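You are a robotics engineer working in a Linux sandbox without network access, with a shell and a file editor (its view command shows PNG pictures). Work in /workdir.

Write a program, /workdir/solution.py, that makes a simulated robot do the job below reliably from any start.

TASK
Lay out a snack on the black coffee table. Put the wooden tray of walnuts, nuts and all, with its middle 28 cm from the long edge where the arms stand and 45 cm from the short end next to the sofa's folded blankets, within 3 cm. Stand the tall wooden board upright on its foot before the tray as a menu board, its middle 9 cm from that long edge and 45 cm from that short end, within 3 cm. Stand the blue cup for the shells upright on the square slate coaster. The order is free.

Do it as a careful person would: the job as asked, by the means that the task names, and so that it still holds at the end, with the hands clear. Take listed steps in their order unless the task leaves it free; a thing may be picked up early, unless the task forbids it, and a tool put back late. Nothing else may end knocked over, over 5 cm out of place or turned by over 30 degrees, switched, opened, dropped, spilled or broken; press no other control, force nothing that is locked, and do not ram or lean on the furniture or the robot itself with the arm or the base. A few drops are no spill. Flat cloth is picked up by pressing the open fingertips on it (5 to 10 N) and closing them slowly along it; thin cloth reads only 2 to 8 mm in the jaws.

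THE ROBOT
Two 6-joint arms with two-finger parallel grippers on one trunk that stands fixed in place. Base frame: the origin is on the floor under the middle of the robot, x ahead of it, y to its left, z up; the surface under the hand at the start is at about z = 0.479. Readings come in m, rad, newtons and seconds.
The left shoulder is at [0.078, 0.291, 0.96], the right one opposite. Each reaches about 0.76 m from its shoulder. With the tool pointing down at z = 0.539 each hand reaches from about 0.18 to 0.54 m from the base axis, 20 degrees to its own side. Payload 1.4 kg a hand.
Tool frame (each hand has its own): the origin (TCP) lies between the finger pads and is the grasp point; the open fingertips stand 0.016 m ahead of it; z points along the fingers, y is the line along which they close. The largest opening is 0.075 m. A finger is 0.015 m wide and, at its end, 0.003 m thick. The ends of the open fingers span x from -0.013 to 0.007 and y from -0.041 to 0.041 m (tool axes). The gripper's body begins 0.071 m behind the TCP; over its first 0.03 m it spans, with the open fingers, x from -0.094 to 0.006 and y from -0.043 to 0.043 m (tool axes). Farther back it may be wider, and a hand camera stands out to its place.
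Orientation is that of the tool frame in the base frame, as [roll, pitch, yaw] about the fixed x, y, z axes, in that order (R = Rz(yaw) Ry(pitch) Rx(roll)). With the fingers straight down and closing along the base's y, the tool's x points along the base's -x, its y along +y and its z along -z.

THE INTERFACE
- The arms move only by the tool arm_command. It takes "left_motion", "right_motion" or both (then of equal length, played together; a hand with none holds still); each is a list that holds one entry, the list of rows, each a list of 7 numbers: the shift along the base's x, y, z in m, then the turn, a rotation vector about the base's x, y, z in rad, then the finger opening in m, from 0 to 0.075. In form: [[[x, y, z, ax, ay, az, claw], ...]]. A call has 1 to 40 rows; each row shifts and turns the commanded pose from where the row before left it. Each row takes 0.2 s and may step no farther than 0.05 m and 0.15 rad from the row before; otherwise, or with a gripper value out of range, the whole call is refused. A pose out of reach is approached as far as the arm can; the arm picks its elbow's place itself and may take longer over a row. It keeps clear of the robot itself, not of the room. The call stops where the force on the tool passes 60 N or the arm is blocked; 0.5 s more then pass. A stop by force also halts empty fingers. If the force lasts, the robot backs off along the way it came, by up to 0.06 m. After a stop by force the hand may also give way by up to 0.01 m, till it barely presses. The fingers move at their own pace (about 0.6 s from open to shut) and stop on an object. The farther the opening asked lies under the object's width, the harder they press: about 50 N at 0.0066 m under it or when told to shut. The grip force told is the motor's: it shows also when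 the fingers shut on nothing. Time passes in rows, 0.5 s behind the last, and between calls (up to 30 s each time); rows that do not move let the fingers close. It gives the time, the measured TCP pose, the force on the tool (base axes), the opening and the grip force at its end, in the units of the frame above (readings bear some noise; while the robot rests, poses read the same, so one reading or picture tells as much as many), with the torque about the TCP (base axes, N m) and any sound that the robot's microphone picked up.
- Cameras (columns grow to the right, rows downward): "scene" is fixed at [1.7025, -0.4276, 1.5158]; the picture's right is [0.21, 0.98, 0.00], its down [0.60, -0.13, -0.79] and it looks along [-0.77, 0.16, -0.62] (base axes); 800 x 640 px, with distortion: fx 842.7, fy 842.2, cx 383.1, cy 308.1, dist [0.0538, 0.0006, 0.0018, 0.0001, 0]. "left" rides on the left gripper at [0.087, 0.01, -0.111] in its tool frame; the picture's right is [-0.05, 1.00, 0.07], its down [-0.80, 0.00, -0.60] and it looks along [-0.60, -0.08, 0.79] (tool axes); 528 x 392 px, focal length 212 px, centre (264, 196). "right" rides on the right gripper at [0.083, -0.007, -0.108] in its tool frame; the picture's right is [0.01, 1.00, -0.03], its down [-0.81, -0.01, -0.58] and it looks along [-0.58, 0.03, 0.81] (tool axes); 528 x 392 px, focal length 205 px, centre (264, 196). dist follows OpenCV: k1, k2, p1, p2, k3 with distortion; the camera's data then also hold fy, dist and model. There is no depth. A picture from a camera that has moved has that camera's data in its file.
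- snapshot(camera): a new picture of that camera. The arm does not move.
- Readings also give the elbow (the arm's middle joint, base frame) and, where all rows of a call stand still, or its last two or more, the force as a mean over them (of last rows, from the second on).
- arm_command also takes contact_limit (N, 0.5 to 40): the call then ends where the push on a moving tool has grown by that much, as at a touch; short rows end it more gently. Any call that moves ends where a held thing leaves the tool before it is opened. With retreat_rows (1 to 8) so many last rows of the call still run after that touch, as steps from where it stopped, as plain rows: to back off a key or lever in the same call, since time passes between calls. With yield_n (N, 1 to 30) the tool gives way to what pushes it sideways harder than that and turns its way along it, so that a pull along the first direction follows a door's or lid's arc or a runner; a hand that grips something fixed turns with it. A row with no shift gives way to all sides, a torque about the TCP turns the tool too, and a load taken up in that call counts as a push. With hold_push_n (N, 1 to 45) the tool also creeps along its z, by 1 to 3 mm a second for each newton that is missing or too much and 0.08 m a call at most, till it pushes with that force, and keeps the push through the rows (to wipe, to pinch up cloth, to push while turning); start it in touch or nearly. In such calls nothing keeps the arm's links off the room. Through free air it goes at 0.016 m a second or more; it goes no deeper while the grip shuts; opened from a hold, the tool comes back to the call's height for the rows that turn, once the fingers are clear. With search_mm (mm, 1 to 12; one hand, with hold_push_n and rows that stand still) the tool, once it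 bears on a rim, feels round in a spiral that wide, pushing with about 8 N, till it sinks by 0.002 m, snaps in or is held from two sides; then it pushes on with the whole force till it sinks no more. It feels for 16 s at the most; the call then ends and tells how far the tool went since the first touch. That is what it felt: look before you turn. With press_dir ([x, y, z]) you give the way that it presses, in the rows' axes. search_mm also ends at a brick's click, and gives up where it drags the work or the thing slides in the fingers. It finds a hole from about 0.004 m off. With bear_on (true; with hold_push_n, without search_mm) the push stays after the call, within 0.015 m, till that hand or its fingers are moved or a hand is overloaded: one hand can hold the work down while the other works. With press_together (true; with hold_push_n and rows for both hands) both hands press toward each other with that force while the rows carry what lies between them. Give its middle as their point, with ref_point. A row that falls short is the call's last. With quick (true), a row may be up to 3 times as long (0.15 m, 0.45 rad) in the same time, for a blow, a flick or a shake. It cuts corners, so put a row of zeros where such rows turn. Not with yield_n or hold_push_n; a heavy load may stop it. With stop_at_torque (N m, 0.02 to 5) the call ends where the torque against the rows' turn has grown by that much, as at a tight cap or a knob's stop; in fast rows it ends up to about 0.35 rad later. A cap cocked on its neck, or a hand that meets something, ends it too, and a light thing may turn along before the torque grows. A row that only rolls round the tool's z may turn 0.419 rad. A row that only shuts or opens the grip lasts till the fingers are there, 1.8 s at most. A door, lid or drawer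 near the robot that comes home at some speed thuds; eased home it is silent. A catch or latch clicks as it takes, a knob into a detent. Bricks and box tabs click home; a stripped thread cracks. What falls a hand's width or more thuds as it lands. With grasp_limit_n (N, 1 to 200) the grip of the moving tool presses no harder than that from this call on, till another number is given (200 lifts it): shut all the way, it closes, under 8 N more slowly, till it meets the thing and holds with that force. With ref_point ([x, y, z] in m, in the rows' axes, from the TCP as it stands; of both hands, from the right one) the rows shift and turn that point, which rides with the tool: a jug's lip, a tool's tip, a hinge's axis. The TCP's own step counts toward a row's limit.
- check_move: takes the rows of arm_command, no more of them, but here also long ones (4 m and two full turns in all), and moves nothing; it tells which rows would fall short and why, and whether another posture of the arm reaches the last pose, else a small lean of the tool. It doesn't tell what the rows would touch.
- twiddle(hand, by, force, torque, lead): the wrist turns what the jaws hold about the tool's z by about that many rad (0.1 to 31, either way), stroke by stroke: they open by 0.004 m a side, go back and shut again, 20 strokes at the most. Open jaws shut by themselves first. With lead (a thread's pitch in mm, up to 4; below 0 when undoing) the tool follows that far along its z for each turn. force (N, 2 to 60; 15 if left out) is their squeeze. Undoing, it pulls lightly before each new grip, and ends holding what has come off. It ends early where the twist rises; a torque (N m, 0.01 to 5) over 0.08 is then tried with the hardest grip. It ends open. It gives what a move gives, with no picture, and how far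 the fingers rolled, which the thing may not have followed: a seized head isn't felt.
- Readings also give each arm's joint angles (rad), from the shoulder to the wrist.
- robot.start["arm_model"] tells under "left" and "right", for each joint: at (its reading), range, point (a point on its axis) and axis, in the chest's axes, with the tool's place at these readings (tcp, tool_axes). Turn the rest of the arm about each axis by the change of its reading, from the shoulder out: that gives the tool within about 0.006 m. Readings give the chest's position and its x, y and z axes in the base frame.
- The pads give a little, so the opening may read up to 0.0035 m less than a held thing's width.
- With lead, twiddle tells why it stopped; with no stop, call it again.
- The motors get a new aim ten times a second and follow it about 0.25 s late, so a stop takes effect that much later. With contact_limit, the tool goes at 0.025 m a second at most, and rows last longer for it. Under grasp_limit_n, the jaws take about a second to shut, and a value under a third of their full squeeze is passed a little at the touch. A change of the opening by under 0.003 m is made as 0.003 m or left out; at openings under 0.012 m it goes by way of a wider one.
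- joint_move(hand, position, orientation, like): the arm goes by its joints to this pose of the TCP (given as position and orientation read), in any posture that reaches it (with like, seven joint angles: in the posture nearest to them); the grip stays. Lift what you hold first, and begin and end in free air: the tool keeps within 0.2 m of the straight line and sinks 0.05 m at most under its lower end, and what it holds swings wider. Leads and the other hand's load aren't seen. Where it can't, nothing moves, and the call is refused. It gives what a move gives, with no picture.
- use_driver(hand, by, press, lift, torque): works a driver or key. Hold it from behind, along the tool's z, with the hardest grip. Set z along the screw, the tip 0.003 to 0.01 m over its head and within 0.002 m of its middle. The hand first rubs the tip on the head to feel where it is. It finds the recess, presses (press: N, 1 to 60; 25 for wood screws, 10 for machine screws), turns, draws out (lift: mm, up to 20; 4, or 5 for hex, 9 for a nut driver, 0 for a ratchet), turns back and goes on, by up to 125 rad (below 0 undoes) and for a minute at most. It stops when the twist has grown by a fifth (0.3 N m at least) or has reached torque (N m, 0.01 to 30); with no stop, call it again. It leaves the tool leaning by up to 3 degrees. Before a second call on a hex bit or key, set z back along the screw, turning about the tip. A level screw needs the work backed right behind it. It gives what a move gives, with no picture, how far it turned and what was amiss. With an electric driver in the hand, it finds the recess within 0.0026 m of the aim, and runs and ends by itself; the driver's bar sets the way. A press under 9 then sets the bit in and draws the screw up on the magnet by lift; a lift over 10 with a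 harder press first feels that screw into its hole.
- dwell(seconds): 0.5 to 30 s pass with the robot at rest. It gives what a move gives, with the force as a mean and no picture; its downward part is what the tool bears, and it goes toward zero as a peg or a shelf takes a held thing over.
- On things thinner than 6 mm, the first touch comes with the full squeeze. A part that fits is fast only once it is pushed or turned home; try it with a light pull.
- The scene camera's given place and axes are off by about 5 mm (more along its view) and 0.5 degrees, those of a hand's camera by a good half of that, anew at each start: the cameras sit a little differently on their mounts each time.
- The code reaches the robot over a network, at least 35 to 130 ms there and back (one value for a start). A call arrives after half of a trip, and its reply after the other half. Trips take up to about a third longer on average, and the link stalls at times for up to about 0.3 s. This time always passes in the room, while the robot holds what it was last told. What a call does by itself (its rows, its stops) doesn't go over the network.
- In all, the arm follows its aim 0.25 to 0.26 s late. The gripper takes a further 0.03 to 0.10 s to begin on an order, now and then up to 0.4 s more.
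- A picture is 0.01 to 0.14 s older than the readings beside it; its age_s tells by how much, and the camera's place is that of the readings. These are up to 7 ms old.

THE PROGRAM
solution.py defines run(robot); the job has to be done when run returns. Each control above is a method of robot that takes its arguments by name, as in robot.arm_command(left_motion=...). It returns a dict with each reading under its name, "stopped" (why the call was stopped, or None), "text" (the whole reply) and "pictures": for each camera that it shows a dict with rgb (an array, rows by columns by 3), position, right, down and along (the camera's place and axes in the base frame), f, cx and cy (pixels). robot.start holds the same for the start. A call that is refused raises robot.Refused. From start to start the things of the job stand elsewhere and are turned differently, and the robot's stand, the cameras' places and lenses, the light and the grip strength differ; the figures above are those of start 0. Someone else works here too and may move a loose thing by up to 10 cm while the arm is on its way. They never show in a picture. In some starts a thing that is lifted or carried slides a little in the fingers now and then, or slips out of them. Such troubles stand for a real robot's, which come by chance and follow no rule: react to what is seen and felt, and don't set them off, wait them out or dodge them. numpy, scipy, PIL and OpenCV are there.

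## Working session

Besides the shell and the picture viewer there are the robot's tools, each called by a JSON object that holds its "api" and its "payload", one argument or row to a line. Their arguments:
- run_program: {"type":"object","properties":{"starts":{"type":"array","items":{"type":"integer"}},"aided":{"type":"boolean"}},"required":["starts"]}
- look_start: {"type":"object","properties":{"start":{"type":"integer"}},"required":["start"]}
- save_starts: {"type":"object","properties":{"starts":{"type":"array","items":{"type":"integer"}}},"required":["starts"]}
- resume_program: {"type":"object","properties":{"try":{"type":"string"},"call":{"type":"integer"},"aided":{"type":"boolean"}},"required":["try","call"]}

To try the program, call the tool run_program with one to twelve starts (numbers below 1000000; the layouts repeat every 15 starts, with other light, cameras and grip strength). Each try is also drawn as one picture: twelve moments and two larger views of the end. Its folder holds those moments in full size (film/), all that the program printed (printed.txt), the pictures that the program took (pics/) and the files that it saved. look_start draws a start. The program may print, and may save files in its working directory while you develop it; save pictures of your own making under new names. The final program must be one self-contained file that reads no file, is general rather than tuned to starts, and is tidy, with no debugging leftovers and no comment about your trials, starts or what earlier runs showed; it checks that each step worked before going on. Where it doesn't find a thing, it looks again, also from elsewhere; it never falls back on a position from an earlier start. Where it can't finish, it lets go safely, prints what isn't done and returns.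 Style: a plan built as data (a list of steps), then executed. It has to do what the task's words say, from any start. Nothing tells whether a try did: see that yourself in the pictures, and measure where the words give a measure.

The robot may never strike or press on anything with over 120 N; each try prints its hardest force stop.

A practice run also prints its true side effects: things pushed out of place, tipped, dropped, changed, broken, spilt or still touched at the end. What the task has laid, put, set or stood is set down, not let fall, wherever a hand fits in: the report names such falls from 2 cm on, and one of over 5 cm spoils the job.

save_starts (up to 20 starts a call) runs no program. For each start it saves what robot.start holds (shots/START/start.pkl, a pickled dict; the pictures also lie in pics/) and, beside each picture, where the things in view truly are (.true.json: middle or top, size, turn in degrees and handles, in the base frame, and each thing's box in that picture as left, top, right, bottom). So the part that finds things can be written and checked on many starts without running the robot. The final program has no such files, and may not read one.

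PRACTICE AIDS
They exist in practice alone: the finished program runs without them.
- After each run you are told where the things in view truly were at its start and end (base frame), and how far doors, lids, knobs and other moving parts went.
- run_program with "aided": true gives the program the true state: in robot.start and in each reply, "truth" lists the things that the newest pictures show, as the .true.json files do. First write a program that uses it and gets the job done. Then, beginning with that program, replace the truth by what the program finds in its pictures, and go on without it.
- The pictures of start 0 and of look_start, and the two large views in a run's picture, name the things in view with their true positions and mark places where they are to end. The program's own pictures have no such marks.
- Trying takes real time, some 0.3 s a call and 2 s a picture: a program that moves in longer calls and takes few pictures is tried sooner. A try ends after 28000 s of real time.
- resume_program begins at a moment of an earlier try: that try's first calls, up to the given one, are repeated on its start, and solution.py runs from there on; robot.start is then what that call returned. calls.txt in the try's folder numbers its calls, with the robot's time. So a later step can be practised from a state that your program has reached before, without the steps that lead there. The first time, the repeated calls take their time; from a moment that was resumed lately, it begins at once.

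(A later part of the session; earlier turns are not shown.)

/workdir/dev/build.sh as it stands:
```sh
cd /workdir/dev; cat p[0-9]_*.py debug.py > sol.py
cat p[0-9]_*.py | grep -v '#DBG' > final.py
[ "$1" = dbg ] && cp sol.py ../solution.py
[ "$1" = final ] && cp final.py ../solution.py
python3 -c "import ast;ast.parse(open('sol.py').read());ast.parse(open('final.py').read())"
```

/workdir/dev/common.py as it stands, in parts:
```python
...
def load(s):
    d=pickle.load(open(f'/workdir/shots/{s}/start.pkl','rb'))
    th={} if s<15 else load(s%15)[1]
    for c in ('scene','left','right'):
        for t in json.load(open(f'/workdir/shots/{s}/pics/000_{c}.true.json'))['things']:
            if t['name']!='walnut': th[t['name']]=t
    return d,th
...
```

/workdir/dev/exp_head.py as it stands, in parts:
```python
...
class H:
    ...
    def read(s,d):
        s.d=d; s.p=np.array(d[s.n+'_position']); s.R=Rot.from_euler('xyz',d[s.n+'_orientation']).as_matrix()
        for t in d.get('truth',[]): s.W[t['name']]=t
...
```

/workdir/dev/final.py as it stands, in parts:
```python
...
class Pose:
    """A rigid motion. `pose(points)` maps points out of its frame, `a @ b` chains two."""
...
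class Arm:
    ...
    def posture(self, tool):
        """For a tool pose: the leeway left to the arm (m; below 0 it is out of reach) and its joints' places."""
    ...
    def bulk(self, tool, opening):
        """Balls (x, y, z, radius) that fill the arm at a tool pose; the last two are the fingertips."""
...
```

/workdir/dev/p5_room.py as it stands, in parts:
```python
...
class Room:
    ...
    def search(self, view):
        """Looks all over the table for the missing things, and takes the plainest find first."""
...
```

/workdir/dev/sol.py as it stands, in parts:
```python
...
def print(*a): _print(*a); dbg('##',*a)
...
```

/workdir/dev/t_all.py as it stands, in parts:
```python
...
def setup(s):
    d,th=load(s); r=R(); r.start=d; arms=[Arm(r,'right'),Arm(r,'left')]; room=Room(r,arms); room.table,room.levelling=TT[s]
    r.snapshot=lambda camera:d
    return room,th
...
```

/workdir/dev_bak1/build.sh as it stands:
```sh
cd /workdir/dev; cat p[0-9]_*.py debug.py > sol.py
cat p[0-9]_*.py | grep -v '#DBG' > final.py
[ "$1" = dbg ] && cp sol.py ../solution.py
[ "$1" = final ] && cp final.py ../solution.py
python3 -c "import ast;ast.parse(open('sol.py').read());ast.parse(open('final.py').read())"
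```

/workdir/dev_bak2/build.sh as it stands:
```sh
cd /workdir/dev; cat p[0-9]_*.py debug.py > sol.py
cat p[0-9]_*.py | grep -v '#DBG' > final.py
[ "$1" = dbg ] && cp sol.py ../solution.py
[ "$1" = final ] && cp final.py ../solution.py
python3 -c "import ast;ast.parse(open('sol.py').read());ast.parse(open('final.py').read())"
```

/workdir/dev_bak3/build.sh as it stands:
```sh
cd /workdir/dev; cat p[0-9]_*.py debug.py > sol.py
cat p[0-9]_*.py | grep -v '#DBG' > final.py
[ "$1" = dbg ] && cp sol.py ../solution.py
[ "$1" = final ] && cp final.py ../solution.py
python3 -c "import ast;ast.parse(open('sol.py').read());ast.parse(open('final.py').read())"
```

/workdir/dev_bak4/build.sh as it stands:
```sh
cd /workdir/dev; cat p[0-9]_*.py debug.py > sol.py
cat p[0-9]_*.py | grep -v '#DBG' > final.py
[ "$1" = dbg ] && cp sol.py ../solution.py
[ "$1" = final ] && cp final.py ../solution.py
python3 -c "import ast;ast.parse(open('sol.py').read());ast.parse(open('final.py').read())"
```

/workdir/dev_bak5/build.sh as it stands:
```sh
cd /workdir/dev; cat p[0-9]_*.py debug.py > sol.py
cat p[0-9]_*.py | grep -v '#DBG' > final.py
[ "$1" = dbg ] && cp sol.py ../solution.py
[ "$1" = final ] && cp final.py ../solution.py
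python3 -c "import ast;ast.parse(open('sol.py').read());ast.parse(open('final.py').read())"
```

View /workdir/runs/027_start209/film.png

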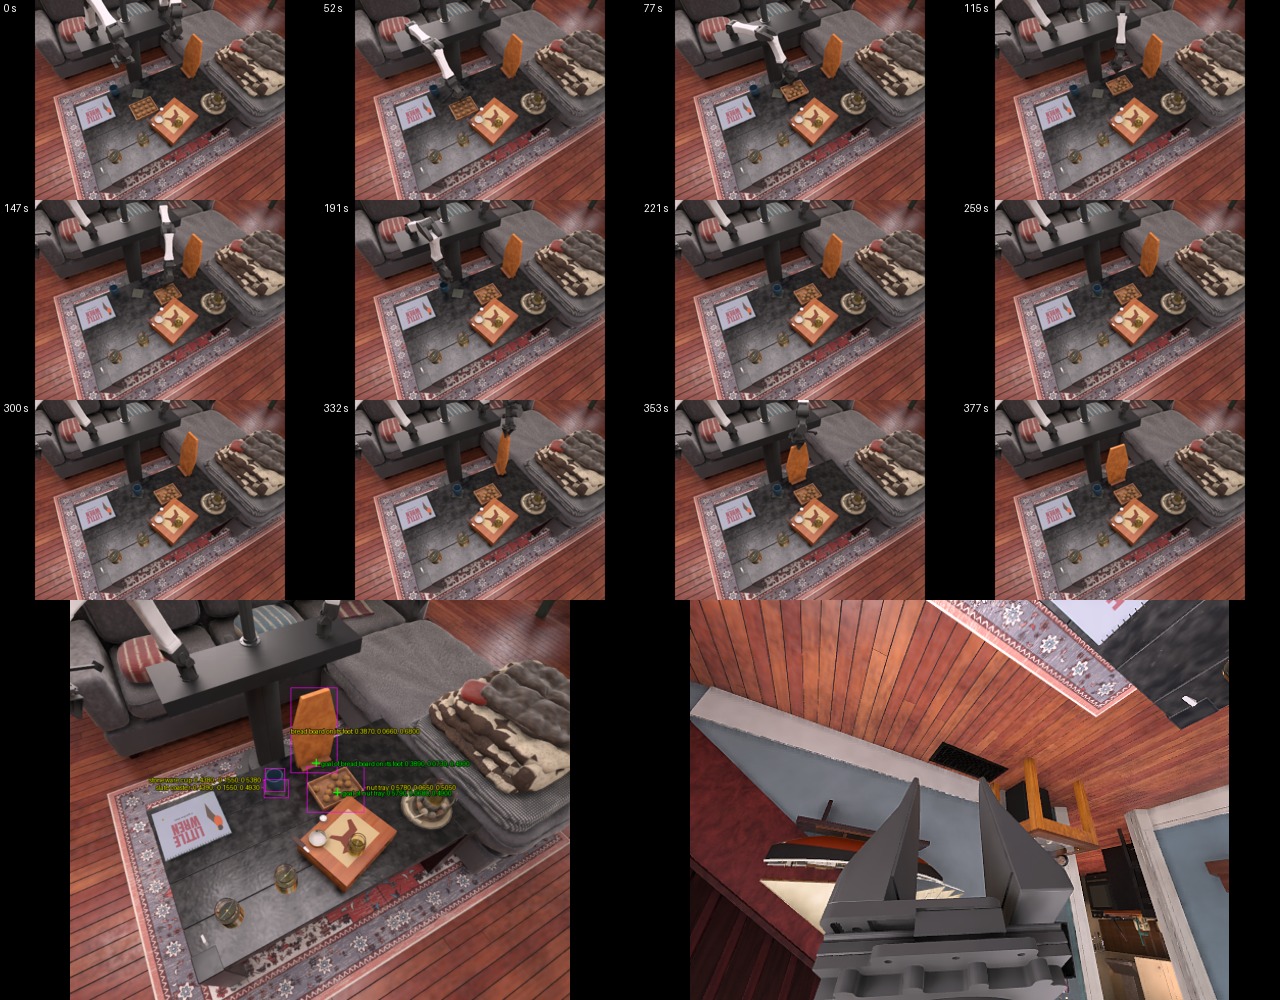

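{"api": "run_program", "payload": {
  "starts": [210,211,212,213,214,3007,41252,50003,612348,777777,820009,999990]
}}

```text
start 210: the program ran to its end; ended at 117 s after 70 calls; force stops 0; side effects: none; picture: runs/028_start210/film.png
truly, at the start (base frame, m): nut tray middle [0.547, -0.191, 0.494], turned -90.0 degrees; coffee table top top [0.596, -0.096, 0.479], turned -90.0 degrees; bread board on its foot middle [0.363, 0.212, 0.652], turned 0.0 degrees; stoneware cup middle [0.278, -0.323, 0.524], turned -114.0 degrees; slate coaster middle [0.351, -0.152, 0.482], turned 108.0 degrees; walnut middle [0.503, -0.213, 0.501], turned -10.0 degrees; walnut middle [0.503, -0.169, 0.501], turned -50.0 degrees; walnut middle [0.503, -0.257, 0.501], turned 30.0 degrees; walnut middle [0.503, -0.125, 0.501], turned -90.0 degrees; walnut middle [0.548, -0.213, 0.501], turned 150.0 degrees; walnut middle [0.546, -0.169, 0.501], turned 110.0 degrees; walnut middle [0.547, -0.257, 0.501], turned -170.0 degrees; walnut middle [0.547, -0.125, 0.501], turned 70.0 degrees; walnut middle [0.591, -0.213, 0.501], turned -50.0 degrees; walnut middle [0.591, -0.169, 0.501], turned -90.0 degrees; walnut middle [0.591, -0.257, 0.501], turned -10.0 degrees
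truly, at the end (base frame, m): nut tray middle [0.515, 0.06, 0.494], turned -90.0 degrees; coffee table top top [0.596, -0.096, 0.479], turned -90.0 degrees; bread board on its foot middle [0.363, 0.212, 0.652], turned 0.0 degrees; stoneware cup middle [0.327, -0.337, 0.524], turned -114.0 degrees; slate coaster middle [0.351, -0.152, 0.482], turned 108.0 degrees; picture book middle [0.41, -0.533, 0.484], turned -88.0 degrees; walnut middle [0.482, -0.017, 0.5], turned 42.0 degrees; walnut middle [0.47, 0.035, 0.501], turned -9.0 degrees; key fob middle [0.68, -0.228, 0.563], turned -90.0 degrees; walnut middle [0.526, 0.015, 0.5], turned 179.0 degrees; walnut middle [0.566, -0.017, 0.5], turned 2.0 degrees
truly, parts that move: keepsake box hasp turns from 0 (shut) to 100 (open) degrees: -0 at the start, -0 to -0 on the way, -0 at the end
cup: the right arm is out of reach; looking again
cup: the right arm is out of reach
board: the right arm is out of reach
stopping: the right arm is out of reach
tray: done, 7 mm from its mark
cup: NOT done
board: NOT done

start 211: the program ran to its end; ended at 256 s after 176 calls; force stops 0; side effects: none; picture: runs/028_start211/film.png
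truly, at the start (base frame, m): nut tray middle [0.559, -0.25, 0.499], turned -93.0 degrees; coffee table top top [0.613, -0.157, 0.484], turned -93.0 degrees; bread board on its foot middle [0.472, 0.23, 0.655], turned -3.0 degrees; stoneware cup middle [0.311, -0.367, 0.527], turned 43.0 degrees; slate coaster middle [0.355, -0.204, 0.487], turned 38.0 degrees; walnut middle [0.512, -0.314, 0.506], turned 27.0 degrees; walnut middle [0.514, -0.27, 0.505], turned -13.0 degrees; walnut middle [0.556, -0.315, 0.505], turned -173.0 degrees; walnut middle [0.516, -0.226, 0.505], turned -53.0 degrees; walnut middle [0.559, -0.272, 0.506], turned 147.0 degrees; walnut middle [0.56, -0.228, 0.505], turned 107.0 degrees; walnut middle [0.518, -0.181, 0.506], turned -93.0 degrees; walnut middle [0.599, -0.318, 0.505], turned -13.0 degrees; key fob middle [0.692, -0.29, 0.566], turned -93.0 degrees; walnut middle [0.602, -0.274, 0.506], turned -53.0 degrees; walnut middle [0.562, -0.183, 0.506], turned 67.0 degrees
truly, at the end (base frame, m): nut tray middle [0.544, 0.006, 0.499], turned -92.0 degrees; coffee table top top [0.613, -0.157, 0.484], turned -93.0 degrees; bread board on its foot middle [0.346, 0.009, 0.655], turned -92.0 degrees; stoneware cup middle [0.354, -0.204, 0.533], turned 40.0 degrees; slate coaster middle [0.355, -0.204, 0.487], turned 38.0 degrees
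truly, parts that move: keepsake box hasp turns from 0 (shut) to 100 (open) degrees: -0 at the start, -0 to -0 on the way, -0 at the end
tray: done, 8 mm from its mark
cup: done, 1 mm from its mark
board: done, 6 mm from its mark

start 212: the program ran to its end; ended at 395 s after 269 calls; force stops 0; side effects: none; picture: runs/028_start212/film.png
truly, at the start (base frame, m): nut tray middle [0.552, -0.24, 0.496], turned -94.0 degrees; coffee table top top [0.608, -0.148, 0.481], turned -94.0 degrees; bread board on its foot middle [0.462, 0.278, 0.661], turned -4.0 degrees; stoneware cup middle [0.314, -0.293, 0.524], turned -147.0 degrees; slate coaster middle [0.383, -0.158, 0.484], turned 65.0 degrees; walnut middle [0.505, -0.303, 0.503], turned 26.0 degrees; walnut middle [0.507, -0.259, 0.502], turned -14.0 degrees; walnut middle [0.51, -0.215, 0.502], turned -54.0 degrees; walnut middle [0.548, -0.305, 0.502], turned -174.0 degrees; walnut middle [0.552, -0.262, 0.503], turned 146.0 degrees; key fob middle [0.678, -0.292, 0.568], turned -94.0 degrees; walnut middle [0.512, -0.171, 0.503], turned -94.0 degrees; walnut middle [0.553, -0.218, 0.502], turned 106.0 degrees; walnut middle [0.591, -0.308, 0.502], turned -14.0 degrees; walnut middle [0.595, -0.265, 0.503], turned -54.0 degrees; walnut middle [0.556, -0.173, 0.503], turned 66.0 degrees
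truly, at the end (base frame, m): nut tray middle [0.55, 0.018, 0.496], turned -94.0 degrees; coffee table top top [0.608, -0.148, 0.481], turned -94.0 degrees; bread board on its foot middle [0.345, 0.026, 0.661], turned -93.0 degrees; stoneware cup middle [0.387, -0.155, 0.529], turned -124.0 degrees; slate coaster middle [0.383, -0.158, 0.484], turned 65.0 degrees
truly, parts that move: keepsake box hasp turns from 0 (shut) to 100 (open) degrees: -0 at the start, -0 to -0 on the way, -0 at the end
cup: the cup is not under the hand; looking again
cup: the cup has slid in the fingers; looking again
cup: the cup has slid in the fingers; looking again
board: the board has slid in the fingers; looking again
tray: done, 12 mm from its mark
cup: done, 4 mm from its mark
board: done, 4 mm from its mark

start 213: the program ran to its end; ended at 251 s after 170 calls; force stops 0; side effects: none; picture: runs/028_start213/film.png
truly, at the start (base frame, m): nut tray middle [0.551, -0.244, 0.503], turned -94.0 degrees; coffee table top top [0.608, -0.152, 0.488], turned -94.0 degrees; bread board on its foot middle [0.539, 0.315, 0.66], turned -4.0 degrees; stoneware cup middle [0.375, -0.387, 0.53], turned 173.0 degrees; slate coaster middle [0.293, -0.218, 0.49], turned -75.0 degrees; walnut middle [0.509, -0.218, 0.509], turned -54.0 degrees; walnut middle [0.506, -0.262, 0.509], turned -14.0 degrees; walnut middle [0.513, -0.174, 0.51], turned -94.0 degrees; walnut middle [0.503, -0.306, 0.509], turned 26.0 degrees; walnut middle [0.553, -0.222, 0.509], turned 106.0 degrees; walnut middle [0.556, -0.177, 0.51], turned 66.0 degrees; walnut middle [0.551, -0.266, 0.509], turned 146.0 degrees; walnut middle [0.546, -0.309, 0.509], turned -174.0 degrees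; walnut middle [0.597, -0.225, 0.509], turned -94.0 degrees; walnut middle [0.594, -0.269, 0.51], turned -54.0 degrees; walnut middle [0.6, -0.181, 0.509], turned -134.0 degrees
truly, at the end (base frame, m): nut tray middle [0.541, 0.012, 0.503], turned -93.0 degrees; coffee table top top [0.608, -0.152, 0.488], turned -94.0 degrees; bread board on its foot middle [0.347, 0.022, 0.66], turned -94.0 degrees; stoneware cup middle [0.29, -0.217, 0.536], turned 175.0 degrees; slate coaster middle [0.293, -0.218, 0.49], turned -75.0 degrees
truly, parts that move: keepsake box hasp turns from 0 (shut) to 100 (open) degrees: -0 at the start, -0 to -0 on the way, -0 at the end
tray: done, 5 mm from its mark
cup: done, 3 mm from its mark
board: done, 10 mm from its mark

start 214: the program ran to its end; ended at 245 s after 169 calls; force stops 0; side effects: none; picture: runs/028_start214/film.png
truly, at the start (base frame, m): nut tray middle [0.564, -0.304, 0.496], turned -96.0 degrees; coffee table top top [0.624, -0.215, 0.481], turned -96.0 degrees; bread board on its foot middle [0.536, 0.162, 0.66], turned -6.0 degrees; stoneware cup middle [0.311, -0.349, 0.523], turned -79.0 degrees; slate coaster middle [0.369, -0.241, 0.484], turned 91.0 degrees; walnut middle [0.513, -0.365, 0.503], turned 24.0 degrees; walnut middle [0.517, -0.321, 0.503], turned -16.0 degrees; walnut middle [0.522, -0.277, 0.502], turned -56.0 degrees; walnut middle [0.556, -0.369, 0.502], turned -176.0 degrees; walnut middle [0.562, -0.326, 0.503], turned 144.0 degrees; walnut middle [0.527, -0.233, 0.503], turned -96.0 degrees; walnut middle [0.566, -0.282, 0.503], turned 104.0 degrees; key fob middle [0.692, -0.357, 0.565], turned -96.0 degrees; walnut middle [0.571, -0.238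, 0.503], turned 64.0 degrees
truly, at the end (base frame, m): nut tray middle [0.561, -0.044, 0.496], turned -94.0 degrees; coffee table top top [0.624, -0.215, 0.481], turned -96.0 degrees; bread board on its foot middle [0.369, -0.036, 0.66], turned -96.0 degrees; stoneware cup middle [0.369, -0.239, 0.528], turned -77.0 degrees; slate coaster middle [0.37, -0.241, 0.484], turned 91.0 degrees
tray: done, 11 mm from its mark
cup: done, 1 mm from its mark
board: done, 8 mm from its mark

start 3007: the program ran to its end; ended at 246 s after 171 calls; force stops 0; side effects: none; picture: runs/028_start3007/film.png
truly, at the start (base frame, m): nut tray middle [0.519, -0.189, 0.499], turned -92.0 degrees; coffee table top top [0.571, -0.095, 0.484], turned -92.0 degrees; bread board on its foot middle [0.508, 0.241, 0.674], turned -2.0 degrees; stoneware cup middle [0.369, -0.32, 0.529], turned 29.0 degrees; slate coaster middle [0.31, -0.158, 0.487], turned -5.0 degrees; walnut middle [0.473, -0.254, 0.506], turned 28.0 degrees; key fob middle [0.647, -0.235, 0.571], turned -92.0 degrees; walnut middle [0.474, -0.209, 0.506], turned -12.0 degrees; walnut middle [0.516, -0.254, 0.506], turned -172.0 degrees; walnut middle [0.519, -0.211, 0.506], turned 148.0 degrees; walnut middle [0.475, -0.165, 0.505], turned -52.0 degrees; walnut middle [0.56, -0.256, 0.506], turned -12.0 degrees; walnut middle [0.519, -0.167, 0.506], turned 108.0 degrees; walnut middle [0.562, -0.212, 0.506], turned -52.0 degrees; walnut middle [0.477, -0.121, 0.506], turned -92.0 degrees; walnut middle [0.563, -0.168, 0.506], turned -92.0 degrees
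truly, at the end (base frame, m): nut tray middle [0.5, 0.067, 0.499], turned -92.0 degrees; coffee table top top [0.571, -0.095, 0.484], turned -92.0 degrees; bread board on its foot middle [0.308, 0.061, 0.674], turned -92.0 degrees; stoneware cup middle [0.314, -0.156, 0.534], turned 20.0 degrees; slate coaster middle [0.313, -0.158, 0.487], turned -5.0 degrees
truly, parts that move: keepsake box hasp turns from 0 (shut) to 100 (open) degrees: -0 at the start, -0 to -0 on the way, -0 at the end
tray: done, 7 mm from its mark
cup: done, 4 mm from its mark
board: done, 7 mm from its mark

start 41252: the program ran to its end; ended at 287 s after 195 calls; force stops 0; side effects: none; picture: runs/028_start41252/film.png
truly, at the start (base frame, m): nut tray middle [0.552, -0.24, 0.496], turned -94.0 degrees; coffee table top top [0.608, -0.148, 0.481], turned -94.0 degrees; bread board on its foot middle [0.462, 0.278, 0.661], turned -4.0 degrees; stoneware cup middle [0.314, -0.293, 0.524], turned -147.0 degrees; slate coaster middle [0.383, -0.158, 0.484], turned 65.0 degrees; walnut middle [0.507, -0.259, 0.502], turned -14.0 degrees; walnut middle [0.505, -0.303, 0.503], turned 26.0 degrees; walnut middle [0.51, -0.215, 0.502], turned -54.0 degrees; walnut middle [0.552, -0.262, 0.503], turned 146.0 degrees; walnut middle [0.548, -0.305, 0.502], turned -174.0 degrees; walnut middle [0.512, -0.171, 0.503], turned -94.0 degrees; walnut middle [0.553, -0.218, 0.502], turned 106.0 degrees; key fob middle [0.678, -0.292, 0.568], turned -94.0 degrees; walnut middle [0.556, -0.173, 0.503], turned 66.0 degrees; walnut middle [0.595, -0.265, 0.503], turned -54.0 degrees; walnut middle [0.591, -0.308, 0.502], turned -14.0 degrees
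truly, at the end (base frame, m): nut tray middle [0.531, 0.009, 0.496], turned -94.0 degrees; coffee table top top [0.608, -0.148, 0.481], turned -94.0 degrees; bread board on its foot middle [0.35, 0.023, 0.661], turned -94.0 degrees; stoneware cup middle [0.382, -0.159, 0.529], turned -140.0 degrees; slate coaster middle [0.383, -0.158, 0.484], turned 65.0 degrees
truly, parts that move: keepsake box hasp turns from 0 (shut) to 100 (open) degrees: -0 at the start, -0 to -0 on the way, -0 at the end
board: the board has slid in the fingers; looking again
tray: done, 8 mm from its mark
cup: done, 2 mm from its mark
board: done, 2 mm from its mark

start 50003: the program ran to its end; ended at 327 s after 239 calls; force stops 0; side effects: none; picture: runs/028_start50003/film.png
truly, at the start (base frame, m): nut tray middle [0.611, -0.116, 0.498], turned -84.0 degrees; coffee table top top [0.65, -0.016, 0.483], turned -84.0 degrees; bread board on its foot middle [0.392, 0.409, 0.66], turned 6.0 degrees; stoneware cup middle [0.479, -0.25, 0.526], turned 72.0 degrees; slate coaster middle [0.427, -0.089, 0.486], turned 42.0 degrees; picture book middle [0.502, -0.468, 0.488], turned -78.0 degrees
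truly, at the end (base frame, m): nut tray middle [0.557, 0.125, 0.498], turned -83.0 degrees; coffee table top top [0.65, -0.016, 0.483], turned -84.0 degrees; bread board on its foot middle [0.366, 0.107, 0.66], turned -84.0 degrees; stoneware cup middle [0.427, -0.088, 0.532], turned 68.0 degrees; slate coaster middle [0.427, -0.089, 0.486], turned 42.0 degrees
truly, parts that move: keepsake box hasp turns from 0 (shut) to 100 (open) degrees: -0 at the start, -0 to -0 on the way, -0 at the end
cup: the fingers do not hold the cup; looking again
tray: done, 1 mm from its mark
cup: done, 3 mm from its mark
board: done, 8 mm from its mark

start 612348: the program ran to its end; ended at 336 s after 231 calls; force stops 0; side effects: none; picture: runs/028_start612348/film.png
truly, at the start (base frame, m): nut tray middle [0.551, -0.244, 0.503], turned -94.0 degrees; coffee table top top [0.608, -0.152, 0.488], turned -94.0 degrees; bread board on its foot middle [0.539, 0.315, 0.66], turned -4.0 degrees; stoneware cup middle [0.375, -0.387, 0.53], turned 173.0 degrees; slate coaster middle [0.293, -0.218, 0.49], turned -75.0 degrees; walnut middle [0.509, -0.218, 0.509], turned -54.0 degrees; walnut middle [0.506, -0.262, 0.509], turned -14.0 degrees; walnut middle [0.513, -0.174, 0.51], turned -94.0 degrees; walnut middle [0.503, -0.306, 0.509], turned 26.0 degrees; walnut middle [0.553, -0.222, 0.509], turned 106.0 degrees; walnut middle [0.551, -0.266, 0.509], turned 146.0 degrees; walnut middle [0.556, -0.177, 0.51], turned 66.0 degrees; walnut middle [0.546, -0.309, 0.509], turned -174.0 degrees; walnut middle [0.597, -0.225, 0.509], turned -94.0 degrees; walnut middle [0.594, -0.269, 0.51], turned -54.0 degrees; watch middle [0.674, -0.153, 0.571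], turned -94.0 degrees
truly, at the end (base frame, m): nut tray middle [0.543, 0.01, 0.503], turned -93.0 degrees; coffee table top top [0.608, -0.152, 0.488], turned -94.0 degrees; bread board on its foot middle [0.348, 0.025, 0.66], turned -95.0 degrees; stoneware cup middle [0.289, -0.217, 0.536], turned 175.0 degrees; slate coaster middle [0.293, -0.218, 0.49], turned -75.0 degrees
truly, parts that move: keepsake box hasp turns from 0 (shut) to 100 (open) degrees: -0 at the start, -0 to -0 on the way, -0 at the end
tray: the tray has slid in the fingers; looking again
tray: done, 2 mm from its mark
cup: done, 4 mm from its mark
board: done, 9 mm from its mark

start 777777: the program ran to its end; ended at 335 s after 234 calls; force stops 0; side effects: none; picture: runs/028_start777777/film.png
truly, at the start (base frame, m): nut tray middle [0.61, -0.184, 0.492], turned -95.0 degrees; coffee table top top [0.668, -0.093, 0.477], turned -95.0 degrees; bread board on its foot middle [0.57, 0.362, 0.661], turned -5.0 degrees; stoneware cup middle [0.333, -0.245, 0.52], turned -16.0 degrees; slate coaster middle [0.469, -0.135, 0.48], turned -87.0 degrees; walnut middle [0.564, -0.202, 0.499], turned -15.0 degrees; walnut middle [0.561, -0.246, 0.499], turned 25.0 degrees; walnut middle [0.568, -0.158, 0.499], turned -55.0 degrees; walnut middle [0.572, -0.114, 0.499], turned -95.0 degrees; walnut middle [0.604, -0.249, 0.499], turned -175.0 degrees; walnut middle [0.609, -0.206, 0.499], turned 145.0 degrees; walnut middle [0.611, -0.162, 0.499], turned 105.0 degrees; walnut middle [0.616, -0.118, 0.499], turned 65.0 degrees; walnut middle [0.648, -0.253, 0.499], turned -15.0 degrees; walnut middle [0.652, -0.209, 0.499], turned -55.0 degrees; walnut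 middle [0.655, -0.166, 0.499], turned -95.0 degrees
truly, at the end (base frame, m): nut tray middle [0.594, 0.068, 0.492], turned -94.0 degrees; coffee table top top [0.668, -0.093, 0.477], turned -95.0 degrees; bread board on its foot middle [0.417, 0.082, 0.661], turned -95.0 degrees; stoneware cup middle [0.471, -0.134, 0.526], turned -26.0 degrees; slate coaster middle [0.469, -0.135, 0.48], turned -87.0 degrees
truly, parts that move: keepsake box hasp turns from 0 (shut) to 100 (open) degrees: -0 at the start, -0 to -0 on the way, -0 at the end
cup: the cup is not under the hand; looking again
tray: done, 5 mm from its mark
cup: done, 3 mm from its mark
board: done, 11 mm from its mark

start 820009: the program ran to its end; ended at 254 s after 169 calls; force stops 0; side effects: none; picture: runs/028_start820009/film.png
truly, at the start (base frame, m): nut tray middle [0.564, -0.304, 0.496], turned -96.0 degrees; coffee table top top [0.624, -0.215, 0.481], turned -96.0 degrees; bread board on its foot middle [0.536, 0.162, 0.66], turned -6.0 degrees; stoneware cup middle [0.311, -0.349, 0.523], turned -79.0 degrees; slate coaster middle [0.369, -0.241, 0.484], turned 91.0 degrees; walnut middle [0.513, -0.365, 0.503], turned 24.0 degrees; walnut middle [0.517, -0.321, 0.503], turned -16.0 degrees; walnut middle [0.522, -0.277, 0.502], turned -56.0 degrees; walnut middle [0.556, -0.369, 0.502], turned -176.0 degrees; walnut middle [0.562, -0.326, 0.503], turned 144.0 degrees; walnut middle [0.527, -0.233, 0.503], turned -96.0 degrees; walnut middle [0.566, -0.282, 0.503], turned 104.0 degrees; walnut middle [0.6, -0.375, 0.503], turned -16.0 degrees; walnut middle [0.571, -0.238, 0.503], turned 64.0 degrees; walnut middle [0.605, -0.331, 0.503],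 turned -56.0 degrees; key fob middle [0.692, -0.357, 0.565], turned -96.0 degrees
truly, at the end (base frame, m): nut tray middle [0.565, -0.048, 0.496], turned -96.0 degrees; coffee table top top [0.624, -0.215, 0.481], turned -96.0 degrees; bread board on its foot middle [0.368, -0.035, 0.66], turned -96.0 degrees; stoneware cup middle [0.367, -0.241, 0.528], turned -93.0 degrees; slate coaster middle [0.369, -0.241, 0.484], turned 91.0 degrees
truly, parts that move: keepsake box hasp turns from 0 (shut) to 100 (open) degrees: -0 at the start, -0 to -0 on the way, -0 at the end
tray: done, 10 mm from its mark
cup: done, 0 mm from its mark
board: done, 10 mm from its mark

start 999990: the program ran to its end; ended at 267 s after 182 calls; force stops 0; side effects: none; picture: runs/028_start999990/film.png
truly, at the start (base frame, m): nut tray middle [0.547, -0.191, 0.494], turned -90.0 degrees; coffee table top top [0.596, -0.096, 0.479], turned -90.0 degrees; bread board on its foot middle [0.363, 0.212, 0.652], turned 0.0 degrees; stoneware cup middle [0.278, -0.323, 0.524], turned -114.0 degrees; slate coaster middle [0.351, -0.152, 0.482], turned 108.0 degrees; walnut middle [0.503, -0.213, 0.501], turned -10.0 degrees; walnut middle [0.503, -0.169, 0.501], turned -50.0 degrees; walnut middle [0.503, -0.257, 0.501], turned 30.0 degrees; walnut middle [0.503, -0.125, 0.501], turned -90.0 degrees; walnut middle [0.548, -0.213, 0.501], turned 150.0 degrees; walnut middle [0.546, -0.169, 0.501], turned 110.0 degrees; walnut middle [0.547, -0.257, 0.501], turned -170.0 degrees; walnut middle [0.547, -0.125, 0.501], turned 70.0 degrees; walnut middle [0.591, -0.213, 0.501], turned -50.0 degrees; walnut middle [0.591, -0.169, 0.501], turned -90.0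 degrees; walnut middle [0.591, -0.257, 0.501], turned -10.0 degrees
truly, at the end (base frame, m): nut tray middle [0.516, 0.06, 0.494], turned -91.0 degrees; coffee table top top [0.596, -0.096, 0.479], turned -90.0 degrees; bread board on its foot middle [0.325, 0.057, 0.652], turned -90.0 degrees; stoneware cup middle [0.35, -0.151, 0.53], turned -120.0 degrees; slate coaster middle [0.351, -0.152, 0.482], turned 108.0 degrees
truly, parts that move: keepsake box hasp turns from 0 (shut) to 100 (open) degrees: -0 at the start, -0 to -0 on the way, -0 at the end
cup: the right arm is out of reach; looking again
cup: the right arm is out of reach; looking again
tray: done, 5 mm from its mark
cup: done, 4 mm from its mark
board: done, 9 mm from its mark
```

```bash
cd /workdir && tail -12 runs/028_start210/calls.txt | cut -c1-420; grep -n "reach" runs/028_start999990/calls.txt | cut -c1-400; cd dev && sh build.sh dbg
```

```text
59 100.5 s snapshot
60 100.8 s snapshot
61 107.9 s arm_command
62 108.0 s snapshot
63 108.4 s snapshot
64 110.9 s arm_command
65 111.0 s snapshot
66 113.0 s arm_command
67 114.1 s arm_command
68 115.0 s arm_command
69 115.8 s arm_command
70 116.7 s arm_command
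```

{"api": "run_program", "payload": {
  "starts": [210,999990],
  "aided": true
}}

```text
start 210: the program ran to its end; ended at 260 s after 210 calls; force stops 0; side effects: none; picture: runs/029_start210/film.png
truly, at the start (base frame, m): nut tray middle [0.547, -0.191, 0.494], turned -90.0 degrees; coffee table top top [0.596, -0.096, 0.479], turned -90.0 degrees; bread board on its foot middle [0.363, 0.212, 0.652], turned 0.0 degrees; stoneware cup middle [0.278, -0.323, 0.524], turned -114.0 degrees; slate coaster middle [0.351, -0.152, 0.482], turned 108.0 degrees; walnut middle [0.503, -0.213, 0.501], turned -10.0 degrees; walnut middle [0.503, -0.169, 0.501], turned -50.0 degrees; walnut middle [0.503, -0.257, 0.501], turned 30.0 degrees; walnut middle [0.503, -0.125, 0.501], turned -90.0 degrees; walnut middle [0.548, -0.213, 0.501], turned 150.0 degrees; walnut middle [0.546, -0.169, 0.501], turned 110.0 degrees; walnut middle [0.547, -0.257, 0.501], turned -170.0 degrees; walnut middle [0.547, -0.125, 0.501], turned 70.0 degrees; walnut middle [0.591, -0.213, 0.501], turned -50.0 degrees; walnut middle [0.591, -0.169, 0.501], turned -90.0 degrees; walnut middle [0.591, -0.257, 0.501], turned -10.0 degrees
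truly, at the end (base frame, m): nut tray middle [0.515, 0.057, 0.494], turned -89.0 degrees; coffee table top top [0.596, -0.096, 0.479], turned -90.0 degrees; bread board on its foot middle [0.33, 0.047, 0.652], turned -90.0 degrees; stoneware cup middle [0.357, -0.15, 0.53], turned -110.0 degrees; slate coaster middle [0.351, -0.152, 0.482], turned 108.0 degrees
truly, parts that move: keepsake box hasp turns from 0 (shut) to 100 (open) degrees: -0 at the start, -0 to -0 on the way, -0 at the end
tray: done, 4 mm from its mark
cup: done, 6 mm from its mark
board: done, 5 mm from its mark

start 999990: the program ran to its end; ended at 266 s after 217 calls; force stops 0; side effects: none; picture: runs/029_start999990/film.png
truly, at the start (base frame, m): nut tray middle [0.547, -0.191, 0.494], turned -90.0 degrees; coffee table top top [0.596, -0.096, 0.479], turned -90.0 degrees; bread board on its foot middle [0.363, 0.212, 0.652], turned 0.0 degrees; stoneware cup middle [0.278, -0.323, 0.524], turned -114.0 degrees; slate coaster middle [0.351, -0.152, 0.482], turned 108.0 degrees; walnut middle [0.503, -0.213, 0.501], turned -10.0 degrees; walnut middle [0.503, -0.169, 0.501], turned -50.0 degrees; walnut middle [0.503, -0.257, 0.501], turned 30.0 degrees; walnut middle [0.503, -0.125, 0.501], turned -90.0 degrees; walnut middle [0.548, -0.213, 0.501], turned 150.0 degrees; walnut middle [0.546, -0.169, 0.501], turned 110.0 degrees; walnut middle [0.547, -0.257, 0.501], turned -170.0 degrees; walnut middle [0.547, -0.125, 0.501], turned 70.0 degrees; walnut middle [0.591, -0.213, 0.501], turned -50.0 degrees; walnut middle [0.591, -0.169, 0.501], turned -90.0 degrees; walnut middle [0.591, -0.257, 0.501], turned -10.0 degrees
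truly, at the end (base frame, m): nut tray middle [0.516, 0.06, 0.494], turned -90.0 degrees; coffee table top top [0.596, -0.096, 0.479], turned -90.0 degrees; bread board on its foot middle [0.325, 0.055, 0.652], turned -90.0 degrees; stoneware cup middle [0.35, -0.151, 0.53], turned -120.0 degrees; slate coaster middle [0.351, -0.152, 0.482], turned 108.0 degrees
truly, parts that move: keepsake box hasp turns from 0 (shut) to 100 (open) degrees: -0 at the start, -0 to -0 on the way, -0 at the end
cup: the right arm is out of reach; looking again
cup: the right arm is out of reach; looking again
tray: done, 5 mm from its mark
cup: done, 3 mm from its mark
board: done, 7 mm from its mark
```

```bash
cd /workdir && grep -B6 -A2 "out of reach" runs/029_start999990/dbg.txt | cut -c1-150; grep "reach" runs/029_start999990/moves.txt | cut -c1-620; python3 - <<'E'
for t in open('/workdir/runs/029_start999990/texts.txt').read().split('\n\n'):
    if 'out of reach' in t: print([l for l in t.split('\n') if l.startswith(('right_pos','right_ori','right_joint'))])
E
```

```text
  * free t 84.7 w 20.8 est [-78.1 158.3  15. ] tilt 0.0 TRUE [-80. 156.  15.] tilt 0 low 0
STEP tray miss 4.9 V[28]
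STEP cup miss 187 V[29]
direct 0.0203 right 0
 plan cup right [-246.   -53.4    6.1] False [-16.9  26.   79.7] 14.3 [75, 85]
  * free t 99.3 w 37.8 est [-320.8 -225.    43.8] tilt 0.0 TRUE [-318. -227.   45.] tilt 0 low 0
## cup: the right arm is out of reach; looking again
STEP cup miss 187 V[30]
direct 0.0602 right 0
 plan cup right [-245.9  -53.4    6.1] False [-16.9 -26.   79.7] 14.3 [76, 86]
  * free t 111 w 37.8 est [-320.9 -225.    43.8] tilt 0.0 TRUE [-318. -227.   45.] tilt 0 low 0
## cup: the right arm is out of reach; looking again
STEP cup miss 187 V[31]
direct 0.164 right 0
['right_position: [0.291, -0.2877, 0.7068]', 'right_orientation: [3.084, 0.26, -2.903]', 'right_joint angles: [0.014, 0.494, 0.0, 2.604, -0.197, 1.457, -0.22]']
['right_position: [0.2911, -0.3479, 0.7106]', 'right_orientation: [-3.121, 0.248, 2.798]', 'right_joint angles: [-0.192, 0.48, 0.0, 2.585, -0.168, 1.628, 0.147]']
```

```bash
cd /workdir && grep -h "out of reach" runs/029_start999990/texts.txt | cut -c1-700; python3 - <<'E'
import glob,re,numpy as np
np.set_printoptions(precision=2,suppress=True)
Q=[]
for f in glob.glob('/workdir/runs/0[12]*/texts.txt'):
    for l in open(f):
        if '_joint angles' in l: Q.append(eval(l.split(':')[1]))
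Q=np.array(Q); print(len(Q),Q.min(0),Q.max(0))
U=np.unique(Q[Q[:,3]>2.5].round(1),axis=0); print(U[np.argsort(-U[:,3])][:12])
import pickle
print(pickle.load(open('/workdir/shots/0/start.pkl','rb'))['arm_model']['right']['range'])
E
```

```text
right hand out of reach, approached as far as the arm can: row 27 (row 27: the arm would meet the robot's body; short by 0.032 m and 0.035 rad)
right hand out of reach, approached as far as the arm can: row 20 (row 20: the arm would meet the robot's body; short by 0.031 m and 0.017 rad)
13982 [-1.18 -0.1   0.    0.31 -0.83  0.95 -1.84] [0.94 2.   0.   2.66 1.46 1.89 0.96]
[[-0.1  0.8  0.   2.7 -0.6  1.5 -0.2]
 [ 0.4  0.7  0.   2.7 -0.5  1.5 -0.2]
 [-0.   0.8  0.   2.7 -0.4  1.3 -1. ]
 [ 0.   0.8  0.   2.7 -0.5  1.4 -0.3]
 [-0.1 -0.   0.   2.6  0.4  1.5 -0.3]
 [-0.4 -0.   0.   2.6  0.4  1.5 -0.2]
 [-0.2  0.5  0.   2.6 -0.2  1.6  0.1]
 [-0.3 -0.   0.   2.6  0.4  1.5 -0.2]
 [-0.  -0.   0.   2.6  0.4  1.5 -0.3]
 [-0.   0.8  0.   2.6 -0.6  1.6  0.1]
 [ 0.   0.7  0.   2.6 -0.4  1.4 -0.8]
 [-0.1  1.   0.   2.6 -0.4  1.3 -1.1]]
[[-2.58309, 3.01942], [-1.53589, 2.05949], [0.0, 0.0], [0.03491, 3.05433], [-1.53589, 1.53589], [0.03491, 3.10669], [-2.05949, 2.05949]]
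```

```bash
cd /workdir && cat > dev/e3.py <<'E'
import numpy as np, itertools, pickle
from scipy.spatial.transform import Rotation as Ro
def run(robot):
    out=[]; rng=np.random.default_rng(0)
    for k in range(700):
        side=('right','left')[k%2]; sg=(-1,1)[k%2]
        p0=np.array(robot.start[side+'_position']); R0=Ro.from_euler('xyz',robot.start[side+'_orientation'])
        y=sg*rng.uniform(-.08,.48); z=rng.uniform(.5,.98); pitch=np.radians(rng.uniform(-8,42))
        b=np.arctan2(y-sg*.296,.3-.06); h=b+rng.uniform(-1,1)*(1.4 if k%3==0 else .5)
        R=Ro.from_rotvec([0,0,h])*Ro.from_rotvec([0,-pitch,0])*Ro.from_matrix(np.diag([-1.,1,-1]))
        p=np.array([.40,y,z])
        rows=[[*(p-p0),*(R*R0.inv()).as_rotvec(),.04]]+[[-.007,0,0,0,0,0,.04]]*36
        try: r=robot.check_move(**{side+'_motion':[[[float(v) for v in q] for q in rows]]})
        except robot.Refused as e: r={'text':'REF '+str(e)}
        if k<2: print({a:str(b)[:500] for a,b in r.items()})
        out.append((side,p,R.as_matrix(),r['text']))
    pickle.dump(out,open('body.pkl','wb'))
E
cp dev/e3.py solution.py
```

```text
(no output)
```

{"api": "run_program", "payload": {
  "starts": [83],
  "aided": true
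}}

```text
start 83: the program ran to its end; ended at 69 s after 700 calls; force stops 0; side effects: none; picture: runs/030_start83/film.png
truly, at the start (base frame, m): nut tray middle [0.611, -0.116, 0.498], turned -84.0 degrees; coffee table top top [0.65, -0.016, 0.483], turned -84.0 degrees; bread board on its foot middle [0.392, 0.409, 0.66], turned 6.0 degrees; stoneware cup middle [0.479, -0.25, 0.526], turned 72.0 degrees; slate coaster middle [0.427, -0.089, 0.486], turned 42.0 degrees; walnut middle [0.57, -0.143, 0.505], turned -4.0 degrees; walnut middle [0.565, -0.099, 0.504], turned -44.0 degrees; walnut middle [0.575, -0.187, 0.505], turned 36.0 degrees; walnut middle [0.56, -0.055, 0.505], turned -84.0 degrees; walnut middle [0.609, -0.094, 0.505], turned 116.0 degrees; walnut middle [0.615, -0.138, 0.505], turned 156.0 degrees; walnut middle [0.618, -0.182, 0.505], turned -164.0 degrees; walnut middle [0.604, -0.05, 0.505], turned 76.0 degrees; walnut middle [0.658, -0.133, 0.505], turned -44.0 degrees; walnut middle [0.652, -0.09, 0.505], turned -84.0 degrees; walnut middle [0.662, -0.177, 0.505], turned -4.0 degrees
truly, at the end (base frame, m): nut tray middle [0.611, -0.116, 0.498], turned -84.0 degrees; coffee table top top [0.65, -0.016, 0.483], turned -84.0 degrees; bread board on its foot middle [0.392, 0.409, 0.66], turned 6.0 degrees; stoneware cup middle [0.479, -0.25, 0.526], turned 72.0 degrees; slate coaster middle [0.427, -0.089, 0.486], turned 42.0 degrees; walnut middle [0.57, -0.143, 0.505], turned -4.0 degrees; walnut middle [0.565, -0.099, 0.504], turned -44.0 degrees; walnut middle [0.575, -0.187, 0.505], turned 36.0 degrees; walnut middle [0.56, -0.055, 0.505], turned -84.0 degrees; walnut middle [0.609, -0.094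, 0.505], turned 116.0 degrees; walnut middle [0.615, -0.138, 0.505], turned 156.0 degrees; walnut middle [0.618, -0.182, 0.505], turned -164.0 degrees; walnut middle [0.604, -0.05, 0.505], turned 76.0 degrees; walnut middle [0.658, -0.133, 0.505], turned -44.0 degrees; walnut middle [0.652, -0.09, 0.505], turned -84.0 degrees; walnut middle [0.662, -0.177, 0.505], turned -4.0 degrees
{'stopped': 'None', 'text': "right hand would fall short: row 33, 34, 35, 36, 37 (row 33: the arm would meet the robot's body; short by 0.009 m and 0.0 rad; no clear posture reaches the last pose from here; it does with the tool turned by [-0.07, 0.244, 0.035] rad about the base axes)", 'right hand would fall short': "row 33, 34, 35, 36, 37 (row 33: the arm would meet the robot's body; short by 0.009 m and 0.0 rad; no clear posture reaches the last pose from here; it does with the tool turned by [-0.07, 0.244, 0.035] rad about the base axes)", 'truth': "[{'name': 'nut tray', 'centre': [0.611, -0.116, 0.498], 'size': [0.2, 0.15, 0.03], 'yaw': -84.0, 'tilt': 0, 'foot_top_z': [0.483, 0.513]}, {'name': 'coffee table top', 'top': [0.65, -0.016, 0.483], 'size': [1.04, 0.64], 'yaw': -84.0}, {'name': 'bread board on its foot', 'centre': [0.392, 0.409, 0.66], 'size': [0.225, 0.083, 0.354], 'yaw': 6.0, 'tilt': 0, 'foot_top_z': [0.483, 0.837]}, {'name': 'stoneware cup', 'centre': [0.479, -0.25, 0.526], 'size': [0.077, 0.067, 0.087], 'yaw': 72.0, 'tilt': 0", 'pictures': '{}'}
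{'stopped': 'None', 'text': "left hand would fall short: row 27, 28, 29, 30, 31, 32, 33, 34, 35, 36, 37 (row 27: the arm would meet the robot's body; short by 0.004 m and 0.0 rad; no clear posture reaches the last pose from here; it does with the tool turned by [-0.419, -0.244, -0.192] rad about the base axes)", 'left hand would fall short': "row 27, 28, 29, 30, 31, 32, 33, 34, 35, 36, 37 (row 27: the arm would meet the robot's body; short by 0.004 m and 0.0 rad; no clear posture reaches the last pose from here; it does with the tool turned by [-0.419, -0.244, -0.192] rad about the base axes)", 'truth': "[{'name': 'nut tray', 'centre': [0.611, -0.116, 0.498], 'size': [0.2, 0.15, 0.03], 'yaw': -84.0, 'tilt': 0, 'foot_top_z': [0.483, 0.513]}, {'name': 'coffee table top', 'top': [0.65, -0.016, 0.483], 'size': [1.04, 0.64], 'yaw': -84.0}, {'name': 'bread board on its foot', 'centre': [0.392, 0.409, 0.66], 'size': [0.225, 0.083, 0.354], 'yaw': 6.0, 'tilt': 0, 'foot_top_z': [0.483, 0.837]}, {'name': 'stoneware cup', 'centre': [0.479, -0.25, 0.526], 'size': [0.077, 0.067, 0.087], 'yaw': 72.0, 'tilt': 0", 'pictures': '{}'}
```

```bash
cd /workdir && sh dev/build.sh final; ls runs | tail -1
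```

```text
030_start83
```

```bash
cd /workdir/dev && cat > t_body.py <<'E'
from t_all import *
import re,collections
from scipy.optimize import least_squares
np.set_printoptions(precision=3)
room,_=setup(83); A=dict(zip(('right','left'),room.arms)); C=collections.Counter(); D=[]; O=[]
for side,p,Rm,t in pickle.load(open('../runs/030_start83/body.pkl','rb')):
    m=re.search(r'\(row (\d+): ([^;]*); short by ([\d.]+) m',t)
    C[m and (m[2],m[1]=='1')]+=1
    if m and m[1]!='1':
        P=Pose(p-(.007*(int(m[1])-1)-min(float(m[3]),.01),0,0),Rm)
        (D if 'body' in m[2] else O).append((A[side],P,m[2]))
B=np.array([a.bulk(P,.04) for a,P,_ in D])
if __name__=='__main__':
  print(C); print([(t[:14],P.pos,round(1000*a.posture(P)[0])) for a,P,t in O if a.posture(P)[0]>.006][:8])
  def gaps(x):
    b=B[:,5:]
    shelf=np.hypot(np.maximum(b[...,0]-x[0],0),np.maximum(np.maximum(x[1]-b[...,2],b[...,2]-x[2]),0))-b[...,3]
    col=np.hypot(b[...,0],b[...,1])-x[3]-b[...,3]
    return shelf,col
  f=lambda x:np.minimum(*gaps(x)).min(1)
  r=least_squares(f,[.13,.85,.92,.07],loss='soft_l1',f_scale=.005); e=f(r.x); print(r.x,np.percentile(e,[0,5,50,95,99,100]))
  sh,co=gaps(r.x); k=np.minimum(sh,co).argmin(1); print(collections.Counter(zip(k.tolist(),(sh.min(1)<co.min(1)).tolist())))
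  for i in np.argsort(-e)[:8]: print(D[i][0].side,D[i][1].pos,round(e[i],3),k[i],B[i,5+k[i]],sh[i].min()<co[i].min())
E
OMP_NUM_THREADS=1 python3 t_body.py
```

```text
Counter({("the arm would meet the robot's body", False): 512, None: 122, ('the arm would meet the other arm', True): 36, ('joint 4 at its end (1 is at the shoulder)', True): 10, ('the arm would meet the other arm', False): 6, ('joint 4 at its end (1 is at the shoulder)', False): 5, ('the arm is stretched', True): 4, ("the arm can't take that pose from this posture", True): 3, ('joint 6 at its end (1 is at the shoulder)', False): 1, ('joint 3 at its end (1 is at the shoulder)', False): 1})
[('the arm would ', array([ 0.372, -0.064,  0.56 ]), 67), ('joint 3 at its', array([ 0.271, -0.343,  0.709]), 12), ('the arm would ', array([ 0.347, -0.031,  0.646]), 103), ('the arm would ', array([ 0.4  , -0.016,  0.731]), 101), ('the arm would ', array([0.399, 0.011, 0.726]), 47), ('the arm would ', array([ 0.392, -0.063,  0.682]), 76), ('the arm would ', array([ 0.388, -0.07 ,  0.709]), 64)]
[0.16  0.802 0.926 0.071] [-0.04  -0.025 -0.003  0.021  0.05   0.066]
Counter({(11, True): 213, (7, True): 161, (6, True): 26, (5, True): 20, (8, True): 12, (30, True): 12, (33, True): 10, (26, True): 9, (35, True): 9, (4, True): 7, (3, True): 7, (34, True): 6, (36, True): 5, (16, True): 5, (20, True): 3, (2, True): 3, (32, True): 2, (21, True): 1, (10, True): 1})
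right [ 0.238 -0.287  0.949] 0.066 11 [ 0.099 -0.282  1.018  0.025] True
left [0.25  0.267 0.978] 0.063 11 [0.106 0.291 1.014 0.025] True
right [ 0.232 -0.255  0.928] 0.056 34 [ 0.218 -0.232  0.961  0.011] True
right [ 0.257 -0.305  0.943] 0.051 11 [ 0.114 -0.292  1.002  0.025] True
right [ 0.244 -0.356  0.926] 0.05 11 [ 0.115 -0.312  1.002  0.025] True
left [0.228 0.291 0.898] 0.05 33 [0.221 0.267 0.932 0.011] True
right [ 0.214 -0.301  0.951] 0.048 35 [ 0.213 -0.324  0.945  0.009] True
right [ 0.223 -0.276  0.904] 0.047 34 [ 0.217 -0.252  0.939  0.011] True
```

```bash
cd /workdir/dev && cat > t_body2.py <<'E'
from t_body import *
Z=np.array([P.pos[2] for _,P,_ in D]); B=B[Z<.86]; D=[d for d,z in zip(D,Z) if z<.86]
def gaps(x):
    b=B[:,9:]
    shelf=np.hypot(np.maximum(b[...,0]-x[0],0),np.maximum(np.maximum(x[1]-b[...,2],b[...,2]-.96),0))-b[...,3]
    col=np.hypot(b[...,0],b[...,1])-x[2]-b[...,3]
    return shelf,col
f=lambda x:np.minimum(*gaps(x)).min(1)
r=least_squares(f,[.15,.83,.11],loss='soft_l1',f_scale=.005); e=f(r.x); print(r.x,np.percentile(e,[0,5,50,95,99,100]))
sh,co=gaps(r.x); k=9+np.minimum(sh,co).argmin(1); s=sh.min(1)<co.min(1)
for j in np.unique(k):
  for t in (0,1):
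    m=(k==j)&(s==t)
    if m.any(): print(j,t,m.sum(),np.percentile(e[m],[0,50,100]))
for i in np.argsort(-e)[:5]: print(D[i][0].side,D[i][1].pos,round(e[i],3),k[i],B[i,k[i]],s[i])
E
OMP_NUM_THREADS=1 python3 t_body2.py
```

```text
[0.158 0.8   0.066] [-0.042 -0.025 -0.004  0.014  0.018  0.023]
9 1 25 [-0.007  0.002  0.013]
10 1 19 [-0.02  -0.001  0.01 ]
11 1 32 [-0.024  0.006  0.014]
12 1 153 [-0.04   0.01   0.015]
13 1 12 [-0.025  0.     0.019]
15 1 2 [-0.042 -0.034 -0.025]
16 1 196 [-0.025 -0.009  0.017]
21 1 5 [-0.016  0.006  0.022]
25 1 4 [-0.01  -0.006  0.023]
31 1 4 [-0.008  0.009  0.02 ]
35 1 5 [-0.002  0.002  0.016]
left [0.231 0.393 0.704] 0.023 25 [0.196 0.401 0.816 0.016] True
left [0.23 0.09 0.72] 0.022 21 [0.196 0.016 0.805 0.016] True
left [0.244 0.175 0.816] 0.021 21 [0.195 0.089 0.879 0.016] True
left [0.234 0.244 0.789] 0.02 31 [0.194 0.285 0.848 0.016] True
right [ 0.226 -0.265  0.684] 0.019 13 [ 0.219 -0.342  0.837  0.042] True
```

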